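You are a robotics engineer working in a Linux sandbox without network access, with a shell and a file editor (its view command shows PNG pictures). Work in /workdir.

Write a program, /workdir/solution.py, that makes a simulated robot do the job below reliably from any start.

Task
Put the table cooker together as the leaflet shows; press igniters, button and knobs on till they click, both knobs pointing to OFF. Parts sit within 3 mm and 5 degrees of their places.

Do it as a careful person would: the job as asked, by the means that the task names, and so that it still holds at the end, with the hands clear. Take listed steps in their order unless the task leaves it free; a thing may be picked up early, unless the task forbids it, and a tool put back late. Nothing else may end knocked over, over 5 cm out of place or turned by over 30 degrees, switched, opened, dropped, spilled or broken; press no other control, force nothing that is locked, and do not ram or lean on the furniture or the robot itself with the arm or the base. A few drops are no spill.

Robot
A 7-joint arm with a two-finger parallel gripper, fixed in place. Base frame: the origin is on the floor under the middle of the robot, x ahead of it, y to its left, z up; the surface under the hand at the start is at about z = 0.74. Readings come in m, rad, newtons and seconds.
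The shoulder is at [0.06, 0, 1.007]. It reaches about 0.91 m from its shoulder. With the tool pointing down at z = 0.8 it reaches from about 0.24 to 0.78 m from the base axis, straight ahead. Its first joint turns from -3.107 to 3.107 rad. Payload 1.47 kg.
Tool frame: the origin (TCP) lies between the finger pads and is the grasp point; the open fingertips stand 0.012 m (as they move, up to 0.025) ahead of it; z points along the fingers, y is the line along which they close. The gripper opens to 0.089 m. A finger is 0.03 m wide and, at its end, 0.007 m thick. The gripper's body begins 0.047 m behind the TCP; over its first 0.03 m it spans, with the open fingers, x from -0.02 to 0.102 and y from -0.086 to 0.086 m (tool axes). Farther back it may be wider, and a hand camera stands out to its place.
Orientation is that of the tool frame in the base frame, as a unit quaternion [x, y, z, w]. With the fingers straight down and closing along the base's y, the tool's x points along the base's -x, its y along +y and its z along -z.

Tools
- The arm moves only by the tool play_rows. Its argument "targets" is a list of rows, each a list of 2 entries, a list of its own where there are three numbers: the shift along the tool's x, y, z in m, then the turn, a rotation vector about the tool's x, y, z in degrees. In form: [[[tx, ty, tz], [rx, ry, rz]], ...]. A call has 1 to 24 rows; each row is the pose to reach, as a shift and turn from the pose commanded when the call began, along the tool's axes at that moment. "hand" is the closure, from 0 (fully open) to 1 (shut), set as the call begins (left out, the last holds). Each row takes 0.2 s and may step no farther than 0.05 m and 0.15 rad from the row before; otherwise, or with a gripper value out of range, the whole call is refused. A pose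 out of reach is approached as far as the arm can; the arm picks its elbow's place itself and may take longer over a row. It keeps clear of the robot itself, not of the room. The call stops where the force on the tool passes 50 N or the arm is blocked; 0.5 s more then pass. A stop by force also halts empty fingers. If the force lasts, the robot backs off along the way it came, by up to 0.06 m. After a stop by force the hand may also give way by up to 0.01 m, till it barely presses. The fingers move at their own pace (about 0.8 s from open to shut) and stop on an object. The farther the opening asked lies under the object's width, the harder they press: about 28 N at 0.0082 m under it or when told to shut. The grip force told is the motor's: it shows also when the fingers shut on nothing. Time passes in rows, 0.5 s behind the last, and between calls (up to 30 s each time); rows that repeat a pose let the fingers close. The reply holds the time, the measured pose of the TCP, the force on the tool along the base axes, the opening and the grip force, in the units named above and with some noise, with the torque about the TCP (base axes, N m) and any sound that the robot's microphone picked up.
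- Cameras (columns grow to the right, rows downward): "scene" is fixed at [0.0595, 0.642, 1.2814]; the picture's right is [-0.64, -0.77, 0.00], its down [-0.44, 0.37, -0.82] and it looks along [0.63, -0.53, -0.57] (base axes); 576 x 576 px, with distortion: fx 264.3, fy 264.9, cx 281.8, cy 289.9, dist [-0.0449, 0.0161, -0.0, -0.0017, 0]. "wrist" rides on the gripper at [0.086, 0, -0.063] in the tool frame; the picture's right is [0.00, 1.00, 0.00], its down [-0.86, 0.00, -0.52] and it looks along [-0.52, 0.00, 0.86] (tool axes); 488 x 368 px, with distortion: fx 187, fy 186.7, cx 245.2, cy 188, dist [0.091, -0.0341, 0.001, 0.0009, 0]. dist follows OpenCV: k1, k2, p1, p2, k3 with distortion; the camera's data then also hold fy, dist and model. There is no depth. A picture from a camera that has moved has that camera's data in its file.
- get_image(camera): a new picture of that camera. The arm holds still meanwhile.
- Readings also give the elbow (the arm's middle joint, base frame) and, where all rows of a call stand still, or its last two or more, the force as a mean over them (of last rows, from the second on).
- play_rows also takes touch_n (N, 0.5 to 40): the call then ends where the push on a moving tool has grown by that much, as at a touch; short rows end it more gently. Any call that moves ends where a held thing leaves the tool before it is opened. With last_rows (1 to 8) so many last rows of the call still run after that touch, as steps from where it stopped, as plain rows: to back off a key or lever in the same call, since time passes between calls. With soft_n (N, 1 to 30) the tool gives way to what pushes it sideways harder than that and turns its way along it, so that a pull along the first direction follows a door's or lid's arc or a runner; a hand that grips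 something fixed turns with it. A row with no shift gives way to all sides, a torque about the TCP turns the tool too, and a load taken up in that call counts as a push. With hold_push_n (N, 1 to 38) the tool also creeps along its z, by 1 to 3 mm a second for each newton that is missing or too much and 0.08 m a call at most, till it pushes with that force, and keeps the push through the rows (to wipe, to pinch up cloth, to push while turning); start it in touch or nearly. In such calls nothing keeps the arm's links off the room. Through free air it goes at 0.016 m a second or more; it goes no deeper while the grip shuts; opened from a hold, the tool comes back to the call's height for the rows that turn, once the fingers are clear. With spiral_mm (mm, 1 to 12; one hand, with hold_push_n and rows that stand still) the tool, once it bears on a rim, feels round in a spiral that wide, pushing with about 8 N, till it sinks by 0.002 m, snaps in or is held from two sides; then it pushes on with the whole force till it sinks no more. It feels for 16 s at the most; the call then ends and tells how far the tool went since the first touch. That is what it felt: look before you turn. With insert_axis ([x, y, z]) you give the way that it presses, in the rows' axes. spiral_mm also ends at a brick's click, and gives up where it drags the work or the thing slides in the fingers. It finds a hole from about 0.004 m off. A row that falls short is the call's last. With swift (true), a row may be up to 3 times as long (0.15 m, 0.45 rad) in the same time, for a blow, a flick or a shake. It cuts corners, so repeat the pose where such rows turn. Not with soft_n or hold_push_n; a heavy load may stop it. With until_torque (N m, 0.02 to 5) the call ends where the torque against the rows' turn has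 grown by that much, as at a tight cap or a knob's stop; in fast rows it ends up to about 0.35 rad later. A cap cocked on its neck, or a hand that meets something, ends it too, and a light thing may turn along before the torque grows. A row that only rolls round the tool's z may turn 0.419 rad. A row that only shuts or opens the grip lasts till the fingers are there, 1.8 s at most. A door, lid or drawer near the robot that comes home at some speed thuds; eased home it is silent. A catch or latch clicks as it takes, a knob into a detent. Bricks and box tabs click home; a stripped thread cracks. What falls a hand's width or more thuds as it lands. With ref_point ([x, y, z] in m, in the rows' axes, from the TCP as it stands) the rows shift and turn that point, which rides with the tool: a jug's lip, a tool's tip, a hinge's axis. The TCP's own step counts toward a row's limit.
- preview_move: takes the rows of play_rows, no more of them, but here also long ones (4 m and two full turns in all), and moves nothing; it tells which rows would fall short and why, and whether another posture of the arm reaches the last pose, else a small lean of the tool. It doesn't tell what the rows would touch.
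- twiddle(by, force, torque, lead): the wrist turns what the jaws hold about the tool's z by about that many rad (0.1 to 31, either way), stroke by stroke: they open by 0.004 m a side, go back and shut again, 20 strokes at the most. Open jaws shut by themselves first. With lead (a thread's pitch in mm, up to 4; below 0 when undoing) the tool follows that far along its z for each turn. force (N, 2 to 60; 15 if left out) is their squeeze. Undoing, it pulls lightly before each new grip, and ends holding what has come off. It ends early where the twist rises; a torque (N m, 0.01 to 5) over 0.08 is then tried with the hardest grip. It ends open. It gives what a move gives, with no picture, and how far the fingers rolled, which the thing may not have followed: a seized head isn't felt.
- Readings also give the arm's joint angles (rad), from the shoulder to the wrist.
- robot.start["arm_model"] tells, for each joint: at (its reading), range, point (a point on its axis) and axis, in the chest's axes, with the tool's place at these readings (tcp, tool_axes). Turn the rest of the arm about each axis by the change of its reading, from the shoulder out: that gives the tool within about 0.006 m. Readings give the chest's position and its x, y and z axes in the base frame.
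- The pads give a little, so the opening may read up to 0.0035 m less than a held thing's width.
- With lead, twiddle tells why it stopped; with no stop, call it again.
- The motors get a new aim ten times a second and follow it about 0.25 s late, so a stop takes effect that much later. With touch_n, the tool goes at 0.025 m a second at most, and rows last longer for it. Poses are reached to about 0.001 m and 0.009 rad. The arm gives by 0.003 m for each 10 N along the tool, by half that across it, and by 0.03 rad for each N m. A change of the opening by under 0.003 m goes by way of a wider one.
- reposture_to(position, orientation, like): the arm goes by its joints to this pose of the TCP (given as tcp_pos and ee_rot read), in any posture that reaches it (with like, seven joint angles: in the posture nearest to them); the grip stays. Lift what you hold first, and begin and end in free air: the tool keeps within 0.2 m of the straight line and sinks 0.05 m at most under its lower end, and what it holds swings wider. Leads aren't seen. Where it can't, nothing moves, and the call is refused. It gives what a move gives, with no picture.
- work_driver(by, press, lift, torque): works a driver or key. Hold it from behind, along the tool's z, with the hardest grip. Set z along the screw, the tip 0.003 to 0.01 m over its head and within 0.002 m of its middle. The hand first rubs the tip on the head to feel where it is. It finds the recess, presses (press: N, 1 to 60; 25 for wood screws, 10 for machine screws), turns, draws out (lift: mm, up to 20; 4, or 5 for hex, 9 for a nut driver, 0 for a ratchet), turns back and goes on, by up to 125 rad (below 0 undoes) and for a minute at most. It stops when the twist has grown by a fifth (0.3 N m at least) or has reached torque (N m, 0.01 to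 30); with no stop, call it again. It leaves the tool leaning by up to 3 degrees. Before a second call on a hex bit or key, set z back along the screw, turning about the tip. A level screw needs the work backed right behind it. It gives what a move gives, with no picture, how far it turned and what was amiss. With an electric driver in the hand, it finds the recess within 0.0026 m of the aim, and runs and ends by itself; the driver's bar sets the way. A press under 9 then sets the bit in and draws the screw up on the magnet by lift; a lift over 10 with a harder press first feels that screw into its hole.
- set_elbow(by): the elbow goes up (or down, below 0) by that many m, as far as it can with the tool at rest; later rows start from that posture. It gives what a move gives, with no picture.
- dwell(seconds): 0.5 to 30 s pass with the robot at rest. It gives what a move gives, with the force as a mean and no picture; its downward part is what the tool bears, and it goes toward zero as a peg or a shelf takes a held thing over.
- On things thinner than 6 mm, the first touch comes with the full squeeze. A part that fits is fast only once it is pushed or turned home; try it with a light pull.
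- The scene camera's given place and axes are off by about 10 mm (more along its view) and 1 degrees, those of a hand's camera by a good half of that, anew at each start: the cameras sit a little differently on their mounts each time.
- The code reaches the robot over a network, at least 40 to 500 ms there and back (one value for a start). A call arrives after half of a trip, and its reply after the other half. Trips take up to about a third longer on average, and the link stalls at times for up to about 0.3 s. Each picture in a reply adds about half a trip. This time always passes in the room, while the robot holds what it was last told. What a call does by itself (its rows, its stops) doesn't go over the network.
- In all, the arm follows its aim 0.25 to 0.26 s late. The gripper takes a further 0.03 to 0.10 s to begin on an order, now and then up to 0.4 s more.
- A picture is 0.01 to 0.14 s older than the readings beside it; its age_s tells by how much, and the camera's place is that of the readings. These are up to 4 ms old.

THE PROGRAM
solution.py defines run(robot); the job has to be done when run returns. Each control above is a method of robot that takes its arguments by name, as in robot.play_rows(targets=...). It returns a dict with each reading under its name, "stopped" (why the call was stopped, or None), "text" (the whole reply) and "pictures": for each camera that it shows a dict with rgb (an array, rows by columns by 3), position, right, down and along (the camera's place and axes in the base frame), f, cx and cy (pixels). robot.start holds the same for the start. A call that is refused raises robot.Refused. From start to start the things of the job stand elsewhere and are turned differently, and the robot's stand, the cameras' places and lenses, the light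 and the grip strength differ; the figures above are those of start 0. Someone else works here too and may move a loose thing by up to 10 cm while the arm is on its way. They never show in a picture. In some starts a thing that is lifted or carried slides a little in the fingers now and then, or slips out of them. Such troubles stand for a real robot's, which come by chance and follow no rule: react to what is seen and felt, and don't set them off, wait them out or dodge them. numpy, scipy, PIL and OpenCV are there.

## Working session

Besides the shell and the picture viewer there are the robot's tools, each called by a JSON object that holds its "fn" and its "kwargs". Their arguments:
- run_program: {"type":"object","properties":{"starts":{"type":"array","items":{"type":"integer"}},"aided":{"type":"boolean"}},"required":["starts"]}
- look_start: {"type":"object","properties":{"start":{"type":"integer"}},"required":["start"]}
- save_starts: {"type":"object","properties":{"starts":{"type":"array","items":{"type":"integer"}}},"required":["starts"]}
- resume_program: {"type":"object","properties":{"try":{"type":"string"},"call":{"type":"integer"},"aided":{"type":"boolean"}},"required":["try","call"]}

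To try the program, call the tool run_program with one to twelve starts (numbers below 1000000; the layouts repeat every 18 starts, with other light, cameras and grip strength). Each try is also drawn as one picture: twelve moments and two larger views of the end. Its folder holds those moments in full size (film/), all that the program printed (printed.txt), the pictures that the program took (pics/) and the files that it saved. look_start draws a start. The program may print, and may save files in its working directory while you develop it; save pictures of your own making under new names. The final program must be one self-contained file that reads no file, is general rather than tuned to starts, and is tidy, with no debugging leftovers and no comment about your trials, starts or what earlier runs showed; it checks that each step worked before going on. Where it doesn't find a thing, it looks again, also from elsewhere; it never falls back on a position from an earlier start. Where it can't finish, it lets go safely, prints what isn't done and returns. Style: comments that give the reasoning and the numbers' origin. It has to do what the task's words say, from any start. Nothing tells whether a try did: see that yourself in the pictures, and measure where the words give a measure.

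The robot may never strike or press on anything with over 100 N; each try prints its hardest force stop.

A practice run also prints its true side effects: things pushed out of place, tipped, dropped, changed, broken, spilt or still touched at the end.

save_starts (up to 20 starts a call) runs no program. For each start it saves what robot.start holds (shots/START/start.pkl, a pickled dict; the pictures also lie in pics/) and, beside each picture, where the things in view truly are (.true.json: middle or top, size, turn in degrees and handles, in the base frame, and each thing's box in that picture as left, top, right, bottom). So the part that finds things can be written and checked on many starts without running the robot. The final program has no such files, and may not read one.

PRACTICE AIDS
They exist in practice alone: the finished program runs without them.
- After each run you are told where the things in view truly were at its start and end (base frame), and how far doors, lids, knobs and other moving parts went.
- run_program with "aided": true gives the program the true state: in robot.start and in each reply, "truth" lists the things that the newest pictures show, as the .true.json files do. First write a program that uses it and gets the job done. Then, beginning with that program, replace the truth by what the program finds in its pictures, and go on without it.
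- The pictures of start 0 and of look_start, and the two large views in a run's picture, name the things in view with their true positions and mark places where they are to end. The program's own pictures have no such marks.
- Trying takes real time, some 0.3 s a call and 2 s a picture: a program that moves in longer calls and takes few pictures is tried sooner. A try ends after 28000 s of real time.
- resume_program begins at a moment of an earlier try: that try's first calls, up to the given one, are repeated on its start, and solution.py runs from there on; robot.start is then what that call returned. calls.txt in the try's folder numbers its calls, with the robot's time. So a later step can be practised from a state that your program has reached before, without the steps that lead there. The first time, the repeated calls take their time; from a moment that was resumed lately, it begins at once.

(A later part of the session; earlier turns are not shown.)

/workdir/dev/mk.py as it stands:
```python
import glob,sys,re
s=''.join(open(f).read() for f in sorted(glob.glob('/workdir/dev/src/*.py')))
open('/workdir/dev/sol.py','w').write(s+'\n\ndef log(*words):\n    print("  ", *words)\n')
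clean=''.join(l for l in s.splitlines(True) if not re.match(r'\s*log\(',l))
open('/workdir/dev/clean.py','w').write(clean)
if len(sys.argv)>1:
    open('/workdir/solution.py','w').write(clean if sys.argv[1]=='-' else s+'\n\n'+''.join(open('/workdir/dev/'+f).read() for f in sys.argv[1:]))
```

{"fn": "run_program", "kwargs": {"starts": [188,189,190,192,193,194,195,197,199]}}

```text
start 188: the program ran to its end; ended at 524 s after 367 calls; force stops 0; side effects: none; picture: runs/036_start188/film.png
truly, at the start (base frame, m): table cooker middle [0.455, 0.134, 0.774], turned -90.0 degrees; drip ring middle [0.54, 0.499, 0.754], turned -90.0 degrees; large burner body middle [0.701, 0.423, 0.753], turned -53.0 degrees; large flame crown middle [0.503, 0.364, 0.754], turned -90.0 degrees; large flame cap middle [0.584, 0.349, 0.754], turned 88.0 degrees; pan support middle [0.336, 0.587, 0.765], turned -9.0 degrees; drip ring middle [0.588, -0.238, 0.754], turned -144.0 degrees; small burner body middle [0.534, -0.083, 0.761], turned 33.0 degrees; small flame crown middle [0.29, 0.097, 0.746], turned -152.0 degrees; small flame cap middle [0.258, -0.204, 0.747], turned -159.0 degrees; pan support middle [0.397, -0.319, 0.765], turned 95.0 degrees; igniter middle [0.291, 0.183, 0.75], turned 55.0 degrees; gas knob middle [0.297, 0.239, 0.751], turned 114.0 degrees; igniter middle [0.261, -0.139, 0.75], turned -160.0 degrees; gas knob middle [0.355, -0.107, 0.759], turned 145.0 degrees; spark button middle [0.601, -0.109, 0.755], turned 113.0 degrees
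truly, at the end (base frame, m): table cooker middle [0.455, 0.134, 0.774], turned -90.0 degrees; drip ring middle [0.47, 0.22, 0.795], turned -105.0 degrees; large burner body middle [0.47, 0.22, 0.799], turned -97.0 degrees; large flame crown middle [0.469, 0.22, 0.814], turned -105.0 degrees; large flame cap middle [0.47, 0.22, 0.82], turned 88.0 degrees; pan support middle [0.469, 0.219, 0.813], turned -90.0 degrees; drip ring middle [0.47, 0.05, 0.795], turned -115.0 degrees; small burner body middle [0.47, 0.049, 0.799], turned 47.0 degrees; small flame crown middle [0.471, 0.049, 0.814], turned -166.0 degrees; small flame cap middle [0.471, 0.049, 0.82], turned -159.0 degrees; pan support middle [0.471, 0.05, 0.813], turned 180.0 degrees; gas knob middle [0.366, 0.219, 0.811], turned -90.0 degrees; igniter middle [0.441, 0.049, 0.797], turned 170.0 degrees; gas knob middle [0.366, 0.049, 0.811], turned -90.0 degrees; spark button middle [0.366, 0.134, 0.808], turned 157.0 degrees; table cooker leaflet middle [0.742, 0.127, 0.873], turned -88.0 degrees
The cooker is assembled.
calls 367 time 523.9 747 cpu 44

start 189: the program ran to its end; ended at 607 s after 433 calls; force stops 0; side effects: none; picture: runs/036_start189/film.png
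truly, at the start (base frame, m): table cooker middle [0.505, 0.134, 0.774], turned -90.0 degrees; drip ring middle [0.599, 0.586, 0.753], turned -76.0 degrees; large burner body middle [0.546, 0.418, 0.761], turned 153.0 degrees; large flame crown middle [0.374, 0.4, 0.754], turned 9.0 degrees; large flame cap middle [0.452, 0.391, 0.754], turned 179.0 degrees; pan support middle [0.434, 0.54, 0.769], turned -10.0 degrees; drip ring middle [0.582, -0.246, 0.754], turned -87.0 degrees; small burner body middle [0.619, -0.132, 0.761], turned 110.0 degrees; small flame crown middle [0.711, -0.145, 0.746], turned -74.0 degrees; small flame cap middle [0.484, -0.181, 0.754], turned 174.0 degrees; pan support middle [0.354, -0.303, 0.765], turned -162.0 degrees; igniter middle [0.305, 0.406, 0.75], turned 119.0 degrees; gas knob middle [0.333, 0.225, 0.751], turned -39.0 degrees; igniter middle [0.348, -0.188, 0.758], turned -97.0 degrees; gas knob middle [0.554, -0.118, 0.759], turned 59.0 degrees; spark button middle [0.623, -0.316, 0.755], turned -76.0 degrees
truly, at the end (base frame, m): table cooker middle [0.54, 0.118, 0.774], turned -91.0 degrees; drip ring middle [0.556, 0.203, 0.795], turned -152.0 degrees; large burner body middle [0.556, 0.203, 0.799], turned 135.0 degrees; large flame crown middle [0.556, 0.203, 0.814], turned -14.0 degrees; large flame cap middle [0.557, 0.203, 0.82], turned 163.0 degrees; pan support middle [0.556, 0.204, 0.813], turned -91.0 degrees; drip ring middle [0.554, 0.033, 0.795], turned -53.0 degrees; small burner body middle [0.553, 0.032, 0.799], turned 124.0 degrees; small flame crown middle [0.553, 0.033, 0.814], turned -59.0 degrees; small flame cap middle [0.553, 0.033, 0.82], turned -158.0 degrees; pan support middle [0.553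, 0.032, 0.813], turned -91.0 degrees; gas knob middle [0.452, 0.204, 0.811], turned -91.0 degrees; gas knob middle [0.45, 0.034, 0.811], turned -91.0 degrees; spark button middle [0.451, 0.119, 0.808], turned -37.0 degrees; table cooker leaflet middle [0.796, 0.164, 0.873], turned -89.0 degrees; yellow prep board middle [0.485, -0.202, 0.747], turned -87.0 degrees
left igniter: the cooker was no longer where it had been seen
The cooker is assembled.
calls 433 time 606.9 881 cpu 49

start 190: the program ran to its end; ended at 573 s after 374 calls; force stops 0; side effects: none; picture: runs/036_start190/film.png
truly, at the start (base frame, m): table cooker middle [0.455, 0.034, 0.774], turned -90.0 degrees; drip ring middle [0.591, 0.484, 0.753], turned 3.0 degrees; large burner body middle [0.447, 0.42, 0.761], turned 3.0 degrees; large flame crown middle [0.679, 0.363, 0.746], turned -98.0 degrees; large flame cap middle [0.287, 0.14, 0.746], turned -2.0 degrees; pan support middle [0.298, 0.427, 0.765], turned 109.0 degrees; drip ring middle [0.606, -0.354, 0.754], turned 89.0 degrees; small burner body middle [0.671, -0.247, 0.753], turned 13.0 degrees; small flame crown middle [0.284, -0.053, 0.746], turned 156.0 degrees; small flame cap middle [0.417, -0.196, 0.754], turned -90.0 degrees; pan support middle [0.383, -0.375, 0.769], turned -21.0 degrees; igniter middle [0.357, 0.242, 0.758], turned -10.0 degrees; gas knob middle [0.254, 0.222, 0.751], turned -64.0 degrees; igniter middle [0.238, -0.229, 0.75], turned 148.0 degrees; gas knob middle [0.528, -0.248, 0.759], turned -66.0 degrees; spark button middle [0.325, -0.193, 0.755], turned -123.0 degrees
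truly, at the end (base frame, m): table cooker middle [0.508, 0.04, 0.774], turned -91.0 degrees; drip ring middle [0.525, 0.124, 0.795], turned -63.0 degrees; large burner body middle [0.525, 0.125, 0.799], turned -32.0 degrees; large flame crown middle [0.525, 0.125, 0.814], turned -84.0 degrees; large flame cap middle [0.526, 0.125, 0.82], turned -20.0 degrees; pan support middle [0.525, 0.125, 0.813], turned 89.0 degrees; drip ring middle [0.522, -0.045, 0.795], turned 120.0 degrees; small burner body middle [0.521, -0.046, 0.799], turned 27.0 degrees; small flame crown middle [0.522, -0.045, 0.814], turned 169.0 degrees; small flame cap middle [0.522, -0.045, 0.82], turned -61.0 degrees; pan support middle [0.522, -0.045, 0.813], turned -1.0 degrees; gas knob middle [0.421, 0.127, 0.811], turned -91.0 degrees; igniter middle [0.493, -0.045, 0.797], turned -167.0 degrees; gas knob middle [0.418, -0.043, 0.811], turned -91.0 degrees; spark button middle [0.419, 0.042, 0.808], turned -80.0 degrees; table cooker leaflet middle [0.746, 0.086, 0.873], turned -94.0 degrees
left igniter: the cooker was no longer where it had been seen
The cooker is assembled.
calls 374 time 573.4 775 cpu 45

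start 192: the program ran to its end; ended at 719 s after 420 calls; force stops 0; side effects: none; picture: runs/036_start192/film.png
truly, at the start (base frame, m): table cooker middle [0.505, 0.134, 0.774], turned -90.0 degrees; drip ring middle [0.621, 0.585, 0.754], turned 154.0 degrees; large burner body middle [0.729, 0.442, 0.753], turned -178.0 degrees; large flame crown middle [0.502, 0.543, 0.754], turned -87.0 degrees; large flame cap middle [0.467, 0.364, 0.754], turned -90.0 degrees; pan support middle [0.379, 0.496, 0.769], turned 14.0 degrees; drip ring middle [0.574, -0.318, 0.753], turned 167.0 degrees; small burner body middle [0.607, -0.07, 0.761], turned -90.0 degrees; small flame crown middle [0.317, -0.183, 0.753], turned 111.0 degrees; small flame cap middle [0.404, -0.179, 0.754], turned -57.0 degrees; pan support middle [0.4, -0.316, 0.765], turned -23.0 degrees; igniter middle [0.605, 0.43, 0.758], turned -3.0 degrees; gas knob middle [0.344, 0.366, 0.759], turned -108.0 degrees; igniter middle [0.315, 0.098, 0.75], turned 118.0 degrees; gas knob middle [0.761, -0.134, 0.751], turned -42.0 degrees; spark button middle [0.347, 0.204, 0.747], turned -120.0 degrees
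truly, at the end (base frame, m): table cooker middle [0.505, 0.134, 0.774], turned -90.0 degrees; drip ring middle [0.519, 0.049, 0.795], turned 78.0 degrees; large burner body middle [0.52, 0.22, 0.799], turned 152.0 degrees; large flame crown middle [0.52, 0.22, 0.814], turned -105.0 degrees; large flame cap middle [0.52, 0.219, 0.82], turned -105.0 degrees; pan support middle [0.52, 0.219, 0.813], turned 0.0 degrees; drip ring middle [0.52, 0.219, 0.795], turned -133.0 degrees; small burner body middle [0.519, 0.049, 0.799], turned -41.0 degrees; small flame crown middle [0.52, 0.05, 0.814], turned 107.0 degrees; small flame cap middle [0.52, 0.05, 0.82], turned -26.0 degrees; pan support middle [0.519, 0.049, 0.813], turned 0.0 degrees; igniter middle [0.491, 0.049, 0.797], turned -50.0 degrees; gas knob middle [0.416, 0.219, 0.811], turned -90.0 degrees; gas knob middle [0.415, 0.049, 0.811], turned -90.0 degrees; spark button middle [0.416, 0.134, 0.808], turned -90.0 degrees; table cooker leaflet middle [0.792, 0.133, 0.873], turned -88.0 degrees
The cooker is assembled.
calls 420 time 718.4 930 cpu 43

start 193: the program ran to its end; ended at 551 s after 405 calls; force stops 0; side effects: none; picture: runs/036_start193/film.png
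truly, at the start (base frame, m): table cooker middle [0.505, 0.234, 0.774], turned -90.0 degrees; drip ring middle [0.644, 0.639, 0.754], turned -51.0 degrees; large burner body middle [0.659, 0.499, 0.761], turned 154.0 degrees; large flame crown middle [0.553, 0.464, 0.754], turned -90.0 degrees; large flame cap middle [0.467, 0.464, 0.754], turned -90.0 degrees; pan support middle [0.387, 0.632, 0.769], turned 151.0 degrees; drip ring middle [0.661, -0.2, 0.752], turned -131.0 degrees; small burner body middle [0.632, -0.078, 0.761], turned -89.0 degrees; small flame crown middle [0.76, -0.056, 0.746], turned -140.0 degrees; small flame cap middle [0.325, 0.078, 0.746], turned -37.0 degrees; pan support middle [0.427, -0.153, 0.769], turned -94.0 degrees; igniter middle [0.384, 0.488, 0.758], turned -34.0 degrees; gas knob middle [0.307, 0.359, 0.751], turned -179.0 degrees; igniter middle [0.314, -0.19, 0.75], turned 178.0 degrees; gas knob middle [0.348, 0.188, 0.751], turned 66.0 degrees; spark button middle [0.328, 0.238, 0.747], turned -74.0 degrees
truly, at the end (base frame, m): table cooker middle [0.505, 0.234, 0.774], turned -90.0 degrees; drip ring middle [0.52, 0.32, 0.795], turned -48.0 degrees; large burner body middle [0.52, 0.32, 0.799], turned 136.0 degrees; large flame crown middle [0.52, 0.32, 0.814], turned -105.0 degrees; large flame cap middle [0.52, 0.32, 0.82], turned -105.0 degrees; pan support middle [0.519, 0.319, 0.813], turned 90.0 degrees; drip ring middle [0.52, 0.149, 0.795], turned -86.0 degrees; small burner body middle [0.52, 0.148, 0.799], turned -57.0 degrees; small flame crown middle [0.519, 0.148, 0.814], turned -50.0 degrees; small flame cap middle [0.519, 0.149, 0.82], turned 23.0 degrees; pan support middle [0.52, 0.15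, 0.813], turned -90.0 degrees; igniter middle [0.491, 0.319, 0.797], turned -95.0 degrees; gas knob middle [0.416, 0.319, 0.811], turned -90.0 degrees; gas knob middle [0.416, 0.149, 0.811], turned -90.0 degrees; spark button middle [0.416, 0.234, 0.808], turned -74.0 degrees; table cooker leaflet middle [0.802, 0.224, 0.873], turned -88.0 degrees
small flame crown: there is no clear way for the arm
small flame crown: there is no clear way for the arm
The cooker is assembled.
calls 405 time 550.6 780 cpu 43

start 194: the program ran to its end; ended at 562 s after 408 calls; force stops 0; side effects: none; picture: runs/036_start194/film.png
truly, at the start (base frame, m): table cooker middle [0.455, 0.134, 0.774], turned -90.0 degrees; drip ring middle [0.54, 0.499, 0.754], turned -90.0 degrees; large burner body middle [0.683, 0.392, 0.753], turned -27.0 degrees; large flame crown middle [0.663, 0.516, 0.746], turned 71.0 degrees; large flame cap middle [0.49, 0.363, 0.754], turned -25.0 degrees; pan support middle [0.31, 0.582, 0.765], turned -153.0 degrees; drip ring middle [0.62, -0.28, 0.753], turned 95.0 degrees; small burner body middle [0.689, -0.171, 0.753], turned -105.0 degrees; small flame crown middle [0.369, -0.173, 0.754], turned 36.0 degrees; small flame cap middle [0.57, -0.122, 0.754], turned 28.0 degrees; pan support middle [0.392, -0.297, 0.769], turned -83.0 degrees; igniter middle [0.28, 0.11, 0.75], turned 112.0 degrees; gas knob middle [0.571, 0.39, 0.759], turned 64.0 degrees; gas knob middle [0.275, -0.041, 0.756], turned -12.0 degrees; spark button middle [0.325, -0.089, 0.755], turned 14.0 degrees; green prep board middle [0.445, 0.449, 0.747], turned -90.0 degrees
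truly, at the end (base frame, m): table cooker middle [0.455, 0.134, 0.774], turned -90.0 degrees; drip ring middle [0.47, 0.218, 0.795], turned -105.0 degrees; large burner body middle [0.47, 0.219, 0.799], turned -74.0 degrees; large flame crown middle [0.47, 0.219, 0.814], turned 86.0 degrees; large flame cap middle [0.471, 0.218, 0.82], turned -40.0 degrees; pan support middle [0.471, 0.22, 0.813], turned 180.0 degrees; drip ring middle [0.471, 0.049, 0.795], turned 127.0 degrees; small burner body middle [0.469, 0.049, 0.799], turned -91.0 degrees; small flame crown middle [0.469, 0.05, 0.814], turned 66.0 degrees; small flame cap middle [0.468, 0.05, 0.82], turned 41.0 degrees; pan support middle [0.47, 0.049, 0.813], turned 0.0 degrees; gas knob middle [0.366, 0.219, 0.811], turned -90.0 degrees; gas knob middle [0.366, 0.049, 0.811], turned -89.0 degrees; spark button middle [0.366, 0.134, 0.808], turned 56.0 degrees; table cooker leaflet middle [0.754, 0.114, 0.873], turned -85.0 degrees; yellow prep board middle [0.445, -0.181, 0.747], turned -90.0 degrees
right gas knob: the gas knob was no longer where it had been seen
The cooker is assembled.
calls 408 time 562.1 761 cpu 47

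start 195: the program ran to its end; ended at 576 s after 402 calls; force stops 0; side effects: none; picture: runs/036_start195/film.png
truly, at the start (base frame, m): table cooker middle [0.455, 0.034, 0.774], turned -90.0 degrees; drip ring middle [0.58, 0.467, 0.754], turned 168.0 degrees; large burner body middle [0.504, 0.259, 0.761], turned 146.0 degrees; large flame crown middle [0.72, 0.311, 0.746], turned -104.0 degrees; large flame cap middle [0.417, 0.264, 0.754], turned -90.0 degrees; pan support middle [0.335, 0.407, 0.769], turned -169.0 degrees; drip ring middle [0.558, -0.422, 0.753], turned 129.0 degrees; small burner body middle [0.593, -0.228, 0.761], turned -14.0 degrees; small flame crown middle [0.712, -0.287, 0.746], turned -50.0 degrees; small flame cap middle [0.421, -0.214, 0.754], turned -91.0 degrees; pan support middle [0.388, -0.352, 0.769], turned 4.0 degrees; igniter middle [0.245, 0.294, 0.75], turned -70.0 degrees; gas knob middle [0.257, 0.081, 0.751], turned 15.0 degrees; igniter middle [0.31, -0.029, 0.75], turned -173.0 degrees; gas knob middle [0.322, -0.181, 0.759], turned -42.0 degrees; spark button middle [0.285, 0.023, 0.747], turned 72.0 degrees
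truly, at the end (base frame, m): table cooker middle [0.455, 0.034, 0.774], turned -90.0 degrees; drip ring middle [0.469, 0.119, 0.795], turned 153.0 degrees; large burner body middle [0.47, 0.119, 0.799], turned 127.0 degrees; large flame crown middle [0.47, 0.119, 0.814], turned -118.0 degrees; large flame cap middle [0.47, 0.119, 0.82], turned -120.0 degrees; pan support middle [0.47, 0.119, 0.813], turned 90.0 degrees; drip ring middle [0.471, -0.05, 0.795], turned 162.0 degrees; small burner body middle [0.47, -0.051, 0.799], turned 16.0 degrees; small flame crown middle [0.471, -0.051, 0.814], turned 82.0 degrees; small flame cap middle [0.471, -0.051, 0.82], turned -61.0 degrees; pan support middle [0.47, -0.051, 0.813], turned 90.0 degrees; igniter middle [0.441, -0.051, 0.797], turned -158.0 degrees; gas knob middle [0.366, 0.119, 0.811], turned -90.0 degrees; igniter middle [0.441, 0.119, 0.797], turned -172.0 degrees; gas knob middle [0.366, -0.051, 0.811], turned -90.0 degrees; spark button middle [0.366, 0.034, 0.808], turned 72.0 degrees
The cooker is not to be made out; looking again.
The cooker is assembled.
calls 402 time 576.3 776 cpu 44

start 197: the program ran to its end; ended at 685 s after 393 calls; force stops 0; side effects: none; picture: runs/036_start197/film.png
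truly, at the start (base frame, m): table cooker middle [0.275, -0.368, 0.774], turned -135.0 degrees; drip ring middle [0.593, -0.17, 0.754], turned -135.0 degrees; large burner body middle [0.528, -0.296, 0.761], turned -135.0 degrees; large flame crown middle [0.692, -0.309, 0.746], turned 81.0 degrees; large flame cap middle [0.302, -0.066, 0.751], turned 120.0 degrees; pan support middle [0.459, 0.039, 0.765], turned 164.0 degrees; drip ring middle [0.102, -0.724, 0.754], turned 151.0 degrees; small burner body middle [0.078, -0.595, 0.761], turned -112.0 degrees; small flame crown middle [0.173, -0.588, 0.754], turned 12.0 degrees; small flame cap middle [-0.001, -0.365, 0.747], turned -41.0 degrees; pan support middle [-0.075, -0.584, 0.769], turned 148.0 degrees; gas knob middle [0.506, -0.241, 0.759], turned 58.0 degrees; gas knob middle [0.069, -0.344, 0.751], turned -24.0 degrees; spark button middle [0.144, -0.255, 0.747], turned 21.0 degrees; table cooker leaflet middle [0.481, -0.574, 0.873], turned -136.0 degrees; green prep board middle [0.491, -0.139, 0.747], turned -135.0 degrees
truly, at the end (base frame, m): table cooker middle [0.275, -0.368, 0.774], turned -135.0 degrees; drip ring middle [0.346, -0.318, 0.795], turned -165.0 degrees; large burner body middle [0.346, -0.319, 0.799], turned -150.0 degrees; large flame crown middle [0.346, -0.319, 0.814], turned 66.0 degrees; large flame cap middle [0.346, -0.319, 0.82], turned 107.0 degrees; pan support middle [0.346, -0.32, 0.813], turned 135.0 degrees; drip ring middle [0.227, -0.439, 0.795], turned -150.0 degrees; small flame crown middle [0.226, -0.44, 0.814], turned 29.0 degrees; small flame cap middle [0.226, -0.44, 0.82], turned -40.0 degrees; pan support middle [0.226, -0.44, 0.813], turned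 -135.0 degrees; igniter middle [0.325, -0.298, 0.797], turned 77.0 degrees; gas knob middle [0.272, -0.245, 0.811], turned -134.0 degrees; igniter middle [0.205, -0.419, 0.797], turned -8.0 degrees; gas knob middle [0.152, -0.365, 0.811], turned -135.0 degrees; spark button middle [0.212, -0.305, 0.808], turned 21.0 degrees; table cooker leaflet middle [0.481, -0.574, 0.873], turned -136.0 degrees
left gas knob: its mark is at the other end
The cooker is assembled.
calls 393 time 684.4 913 cpu 48

start 199: the program ran to its end; ended at 642 s after 452 calls; force stops 0; side effects: none; picture: runs/036_start199/film.png
truly, at the start (base frame, m): table cooker middle [0.455, 0.034, 0.774], turned -90.0 degrees; drip ring middle [0.54, 0.399, 0.754], turned -90.0 degrees; large burner body middle [0.505, 0.282, 0.761], turned 83.0 degrees; large flame crown middle [0.671, 0.39, 0.746], turned -124.0 degrees; large flame cap middle [0.417, 0.264, 0.754], turned -90.0 degrees; pan support middle [0.338, 0.464, 0.765], turned -22.0 degrees; drip ring middle [0.622, -0.334, 0.754], turned -125.0 degrees; small burner body middle [0.689, -0.217, 0.753], turned 68.0 degrees; small flame crown middle [0.466, -0.209, 0.754], turned 35.0 degrees; small flame cap middle [0.497, -0.387, 0.754], turned -56.0 degrees; pan support middle [0.328, -0.405, 0.765], turned -82.0 degrees; igniter middle [0.257, 0.171, 0.75], turned -17.0 degrees; gas knob middle [0.264, 0.218, 0.757], turned -130.0 degrees; igniter middle [0.243, -0.182, 0.75], turned 13.0 degrees; gas knob middle [0.282, -0.091, 0.751], turned -115.0 degrees; spark button middle [0.298, 0.078, 0.747], turned -173.0 degrees
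truly, at the end (base frame, m): table cooker middle [0.455, 0.034, 0.774], turned -90.0 degrees; drip ring middle [0.469, 0.119, 0.795], turned -119.0 degrees; large burner body middle [0.47, 0.12, 0.799], turned 66.0 degrees; large flame crown middle [0.47, 0.12, 0.814], turned -140.0 degrees; large flame cap middle [0.47, 0.12, 0.82], turned -120.0 degrees; pan support middle [0.471, -0.051, 0.813], turned -90.0 degrees; drip ring middle [0.471, -0.05, 0.795], turned -95.0 degrees; small burner body middle [0.47, -0.05, 0.799], turned 143.0 degrees; small flame crown middle [0.47, -0.05, 0.814], turned 65.0 degrees; small flame cap middle [0.47, -0.051, 0.82], turned -9.0 degrees; pan support middle [0.47, 0.119, 0.813], turned 0.0 degrees; gas knob middle [0.366, -0.051, 0.811], turned -90.0 degrees; igniter middle [0.441, -0.051, 0.797], turned 59.0 degrees; gas knob middle [0.366, 0.119, 0.811], turned -90.0 degrees; spark button middle [0.366, 0.034, 0.808], turned 158.0 degrees; yellow prep board middle [0.445, -0.281, 0.747], turned -90.0 degrees
right gas knob: the arm fell short of it
right gas knob: its mark is at the other end
spark button: the fingers closed to 0 mm instead of 20 mm
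The cooker is assembled.
calls 452 time 642.2 878 cpu 54
```

```bash
cd /workdir/runs; grep -B6 -A9 "other end" 036_start197/log.txt | cut -c1-200; echo; grep -B5 -A26 "fell short" 036_start199/log.txt | cut -c1-200; echo; grep -B2 -A3 "no clear" 036_start193/log.txt | cut -c1-200; head -8 036_start195/log.txt | cut -c1-200; grep -h -B1 centred 036*/log.txt | cut -c1-90
```

```text
[282 p56 t484] touch 0.2 drop 0.0 False
[286 p57 t488] seated [-0.4 -1.   0. ] [ 0.  -0.  -0.1] [0.71 0.72 0.72] 
[286 p57 t488] left gas knob direct R 0.35 tilt 0 lean 0 0 roll -1.1 1.5 [ 0.272 -0.245  0.799]
[288 p58 t492] hover [0.1 0.  0. ] 0 0.65 0.6 3
[295 p58 t502] grip 30.3 29.4 [-0.5  0.  -0.5] [0.2, 0.2, 0.9]
[299 p59 t510] in hand [0.77 0.53] [-0.7  0.1 -0.2] [-0.1 -1.8  0.1] 1.0
!! left gas knob: its mark is at the other end
[301 p59 t521] set down -0.2 0.0
[311 p62 t537] cooker [-0.   0.3  0. ] 0.91
[311 p62 t537] review left drip ring 3
[311 p62 t537] seated [-0.4  0.4  0.3] [ 0. -0. -0.] [0.67 0.69 0.7 ] 
[311 p62 t537] review large burner body 0
[311 p62 t537] review large flame crown 0
[311 p62 t537] review large flame cap 3
[311 p62 t537] seated [0.  0.2 0.1] [0. 0. 0.] [0.63 0.65 0.56] 
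[311 p62 t537] review left pan support 3

[343 p70 t483] short: ach, approached as far as the arm can: row 1 (row 1: the arm would meet the robot's body; short by 0.019 m and 0.0 rad) joints all
[344 p70 t484] short: ach, approached as far as the arm can: row 1 (row 1: the arm would meet the robot's body; short by 0.018 m and 0.0 rad) joints all
[345 p70 t484] short: ach, approached as far as the arm can: row 1 (row 1: the arm would meet the robot's body; short by 0.019 m and 0.0 rad) joints all
[346 p70 t485] short: ach, approached as far as the arm can: row 1 (row 1: the arm would meet the robot's body; short by 0.019 m and 0.0 rad) joints all
[346 p70 t485] short by [  5.6   6.3 -17.1] 
!! right gas knob: the arm fell short of it
[347 p70 t486] right gas knob direct R 0.35 tilt 28 lean 11 20 roll 0.1 -1.7 [ 0.366 -0.051  0.799]
[351 p71 t494] hover [-0.  -0.  -0.1] 28 0.62 0.59 3
[355 p71 t499] grip 29.9 29.4 [ 0.2 -0.4 -0. ] [-0.5, 0.0, -0.6]
[359 p72 t504] in hand [0.72 0.56] [ 0.1  0.2 -0.5] [-0.4  0.4  0.2] 0.7
!! right gas knob: its mark is at the other end
[363 p72 t518] set down 0.8 0.0
[372 p75 t531] cooker [-0.3  0.  -0. ] 0.92
[372 p75 t531] review right drip ring 3
[372 p75 t531] seated [ 0.7 -0.1  0.2] [ 0. -0. -0.] [0.7 0.7 0.7] 
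[372 p75 t531] review small burner body 0
[372 p75 t531] review small flame crown 0
[372 p75 t531] review small flame cap 3
[372 p75 t531] seated [-0.3  0.4  0.1] [-0.  0. -0.] [0.71 0.71 0.61] 
[372 p75 t531] review right pan support 3
[372 p75 t531] seated [-0.2  1.   0.1] [0.1 0.  0.3] [0.76 0.77 0.77] 
[378 p78 t541] fallen [([0.38, -0.266, 0.758], 0, 145, np.float64(0.6))]
[378 p78 t541] right gas knob direct R 0.46 tilt 0 lean 0 0 roll 1.5 -0.2 [ 0.366 -0.051  0.799]
[380 p79 t545] hover [-0.   0.   0.1] 0 0.6 0.56 3
[386 p79 t552] grip 12.1 11.2 [ 0.2 -0.1 -0.4] [0.1, 1.0, 0.3]
[390 p80 t559] in hand [0.73 0.56] [-0.   0.3 -0.2] [ 0.1 -0.8  0.2] 0.4
[390 p80 t559] cooker [ 0.  -0.1 -0. ] 0.92
[395 p80 t563] over [0.8 0.3 0.9] [-0.3 -0.2  0. ]
[396 p80 t565] touch 9.0 drop 0.0 False
[397 p80 t567] spiral [-0.4  0.   0.8] True stopped in row 4: it sank and bears again, or is held from t
[401 p81 t570] seated [-0.7 -0.2  0. ] [-0.   0.   1.9] [0.73 0.73 0.74] 1.45
[401 p81 t570] spark button direct R 0.31 tilt 0 lean 0 0 roll 0.3 0.1 [0.366 0.034 0.799]

[205 p43 t291] seated [-0.1  1.4  0. ] [-0.  0. -0.] [0.63 0.69 0.65] 
[205 p43 t291] small flame crown direct R 0.76 tilt 0 lean 0 0 roll -0.6 0.1 [0.52  0.149 0.808]
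!! small flame crown: there is no clear way for the arm
[205 p43 t291] small flame crown direct R 0.76 tilt 0 lean 0 0 roll 0.7 0.1 [0.52  0.149 0.808]
!! small flame crown: there is no clear way for the arm
[205 p43 t291] small flame crown direct R 0.76 tilt 0 lean 0 0 roll 1.2 0.1 [0.52  0.149 0.808]
[207 p44 t299] hover [-0.1  0.5  0. ] 0 0.7 0.72 2
[212 p44 t306] grip 43.5 44.0 [ 0.3  0.1 -0.2] [-0.3, 0.7, -0.5]
!! The cooker is not to be made out; looking again.
[46 p20 t97] fallen [([0.31, -0.029, 0.75], 0, -136, np.float64(0.58))]
[46 p20 t97] left igniter direct R 0.31 tilt 0 lean 0 0 roll -0.1 0.3 [0.441 0.119 0.785]
[53 p21 t110] grip 10.4 10.2 [ 0.3 -0.2  0.5] [-0.1, -0.3, -0.3]
[57 p22 t115] in hand [0.61 0.47] [-0.5  0.1  0.2] [-0.1 -1.2 -0. ] 0.6
[57 p22 t115] cooker [-0.  -0.3  0. ] 0.83
[62 p22 t119] over [ 0.2  0.  -0.4] [ 0.1 -0.3  0.2]
[63 p22 t121] touch 8.1 drop 0.0 False
[172 p40 t261] spiral [-0.8 -0.8 -0.5] False stopped in row 4: it sank and bears again, or
[173 p40 t262] centred [-0.3 -0.3 -0.5] [-0.6, -0.8, 0.8]
--
[220 p46 t335] spiral [ 0.3  1.5 -2.3] False None
[223 p46 t337] centred [ 0.1  0.6 -2.3] [4.1, 3.8, 0.0]
--
[267 p52 t393] spiral [-1.3 -1.3 -0.2] False stopped in row 4: it sank and bears again, or
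[269 p52 t395] centred [ 0.1  0.2 -0.3] [-0.7, -0.4, -0.6]
--
[198 p41 t346] spiral [-1.  -1.8 -0.6] False stopped in row 4: it sank and bears again, or
[200 p41 t348] centred [-0.4  0.4 -0.3] [-0.7, -0.8, -0.7]
--
[220 p44 t394] spiral [-1.5 -1.5 -0.7] False None
[225 p44 t399] centred [-0.1 -0.1 -0.8] [0.0, 1.3, 0.2]
```

```bash
cd /workdir/dev; ls; ls src; python3 mk.py; wc -l clean.py; awk 'length>120' clean.py | head; ls /workdir; ls /workdir/runs 2>/dev/null | tail -20
```

```text
cam0.py
chain.py
clean.py
crop.py
d10_6.npy
d10_9.npy
data.py
drop.py
e1.py
e2.py
e2lib.py
e3.py
e4.py
e5.py
e6.py
e7.py
e8.py
e9.py
ed.py
fit1.py
fit2.py
flip.py
held.py
k1.py
k10.py
k11.py
k12.py
k2.py
k3.py
k4.py
k5.py
k6.py
k7.py
k8.py
k9.py
lib0.py
mk.py
ov.py
ovl.py
probe.py
raw.py
rec.py
rec0.py
res.py
sheet.py
short.py
sol.py
src
src_bak10
src_bak11
src_bak3
src_bak4
src_bak5
src_bak6
src_bak7
src_bak8
src_bak9
st.py
st2.py
t1.py
t10.py
t11.py
t12.py
t13.py
t14.py
t15.py
t16.py
t17.py
t18.py
t19.py
t2.py
t3.py
t4.py
t5.py
t6.pkl
t6.py
t7.py
t8.py
t9.py
v1.py
v2.py
v3.py
w1.py
w2.py
w3.py
w4.py
w5.py
w6.py
w7.py
w8.py
w9.py
a_geom.py
b_models.py
c_camera.py
d_arm.py
e_table.py
f_cooker.py
g_parts.py
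h_grips.py
i_job.py
2432 clean.py
dev
pics
runs
shots
solution.py
start0
view
034_start181
034_start182
035_start178
035_start180
035_start183
035_start184
035_start185
035_start187
035_start200
035_start204
035_start209
036_start188
036_start189
036_start190
036_start192
036_start193
036_start194
036_start195
036_start197
036_start199
```

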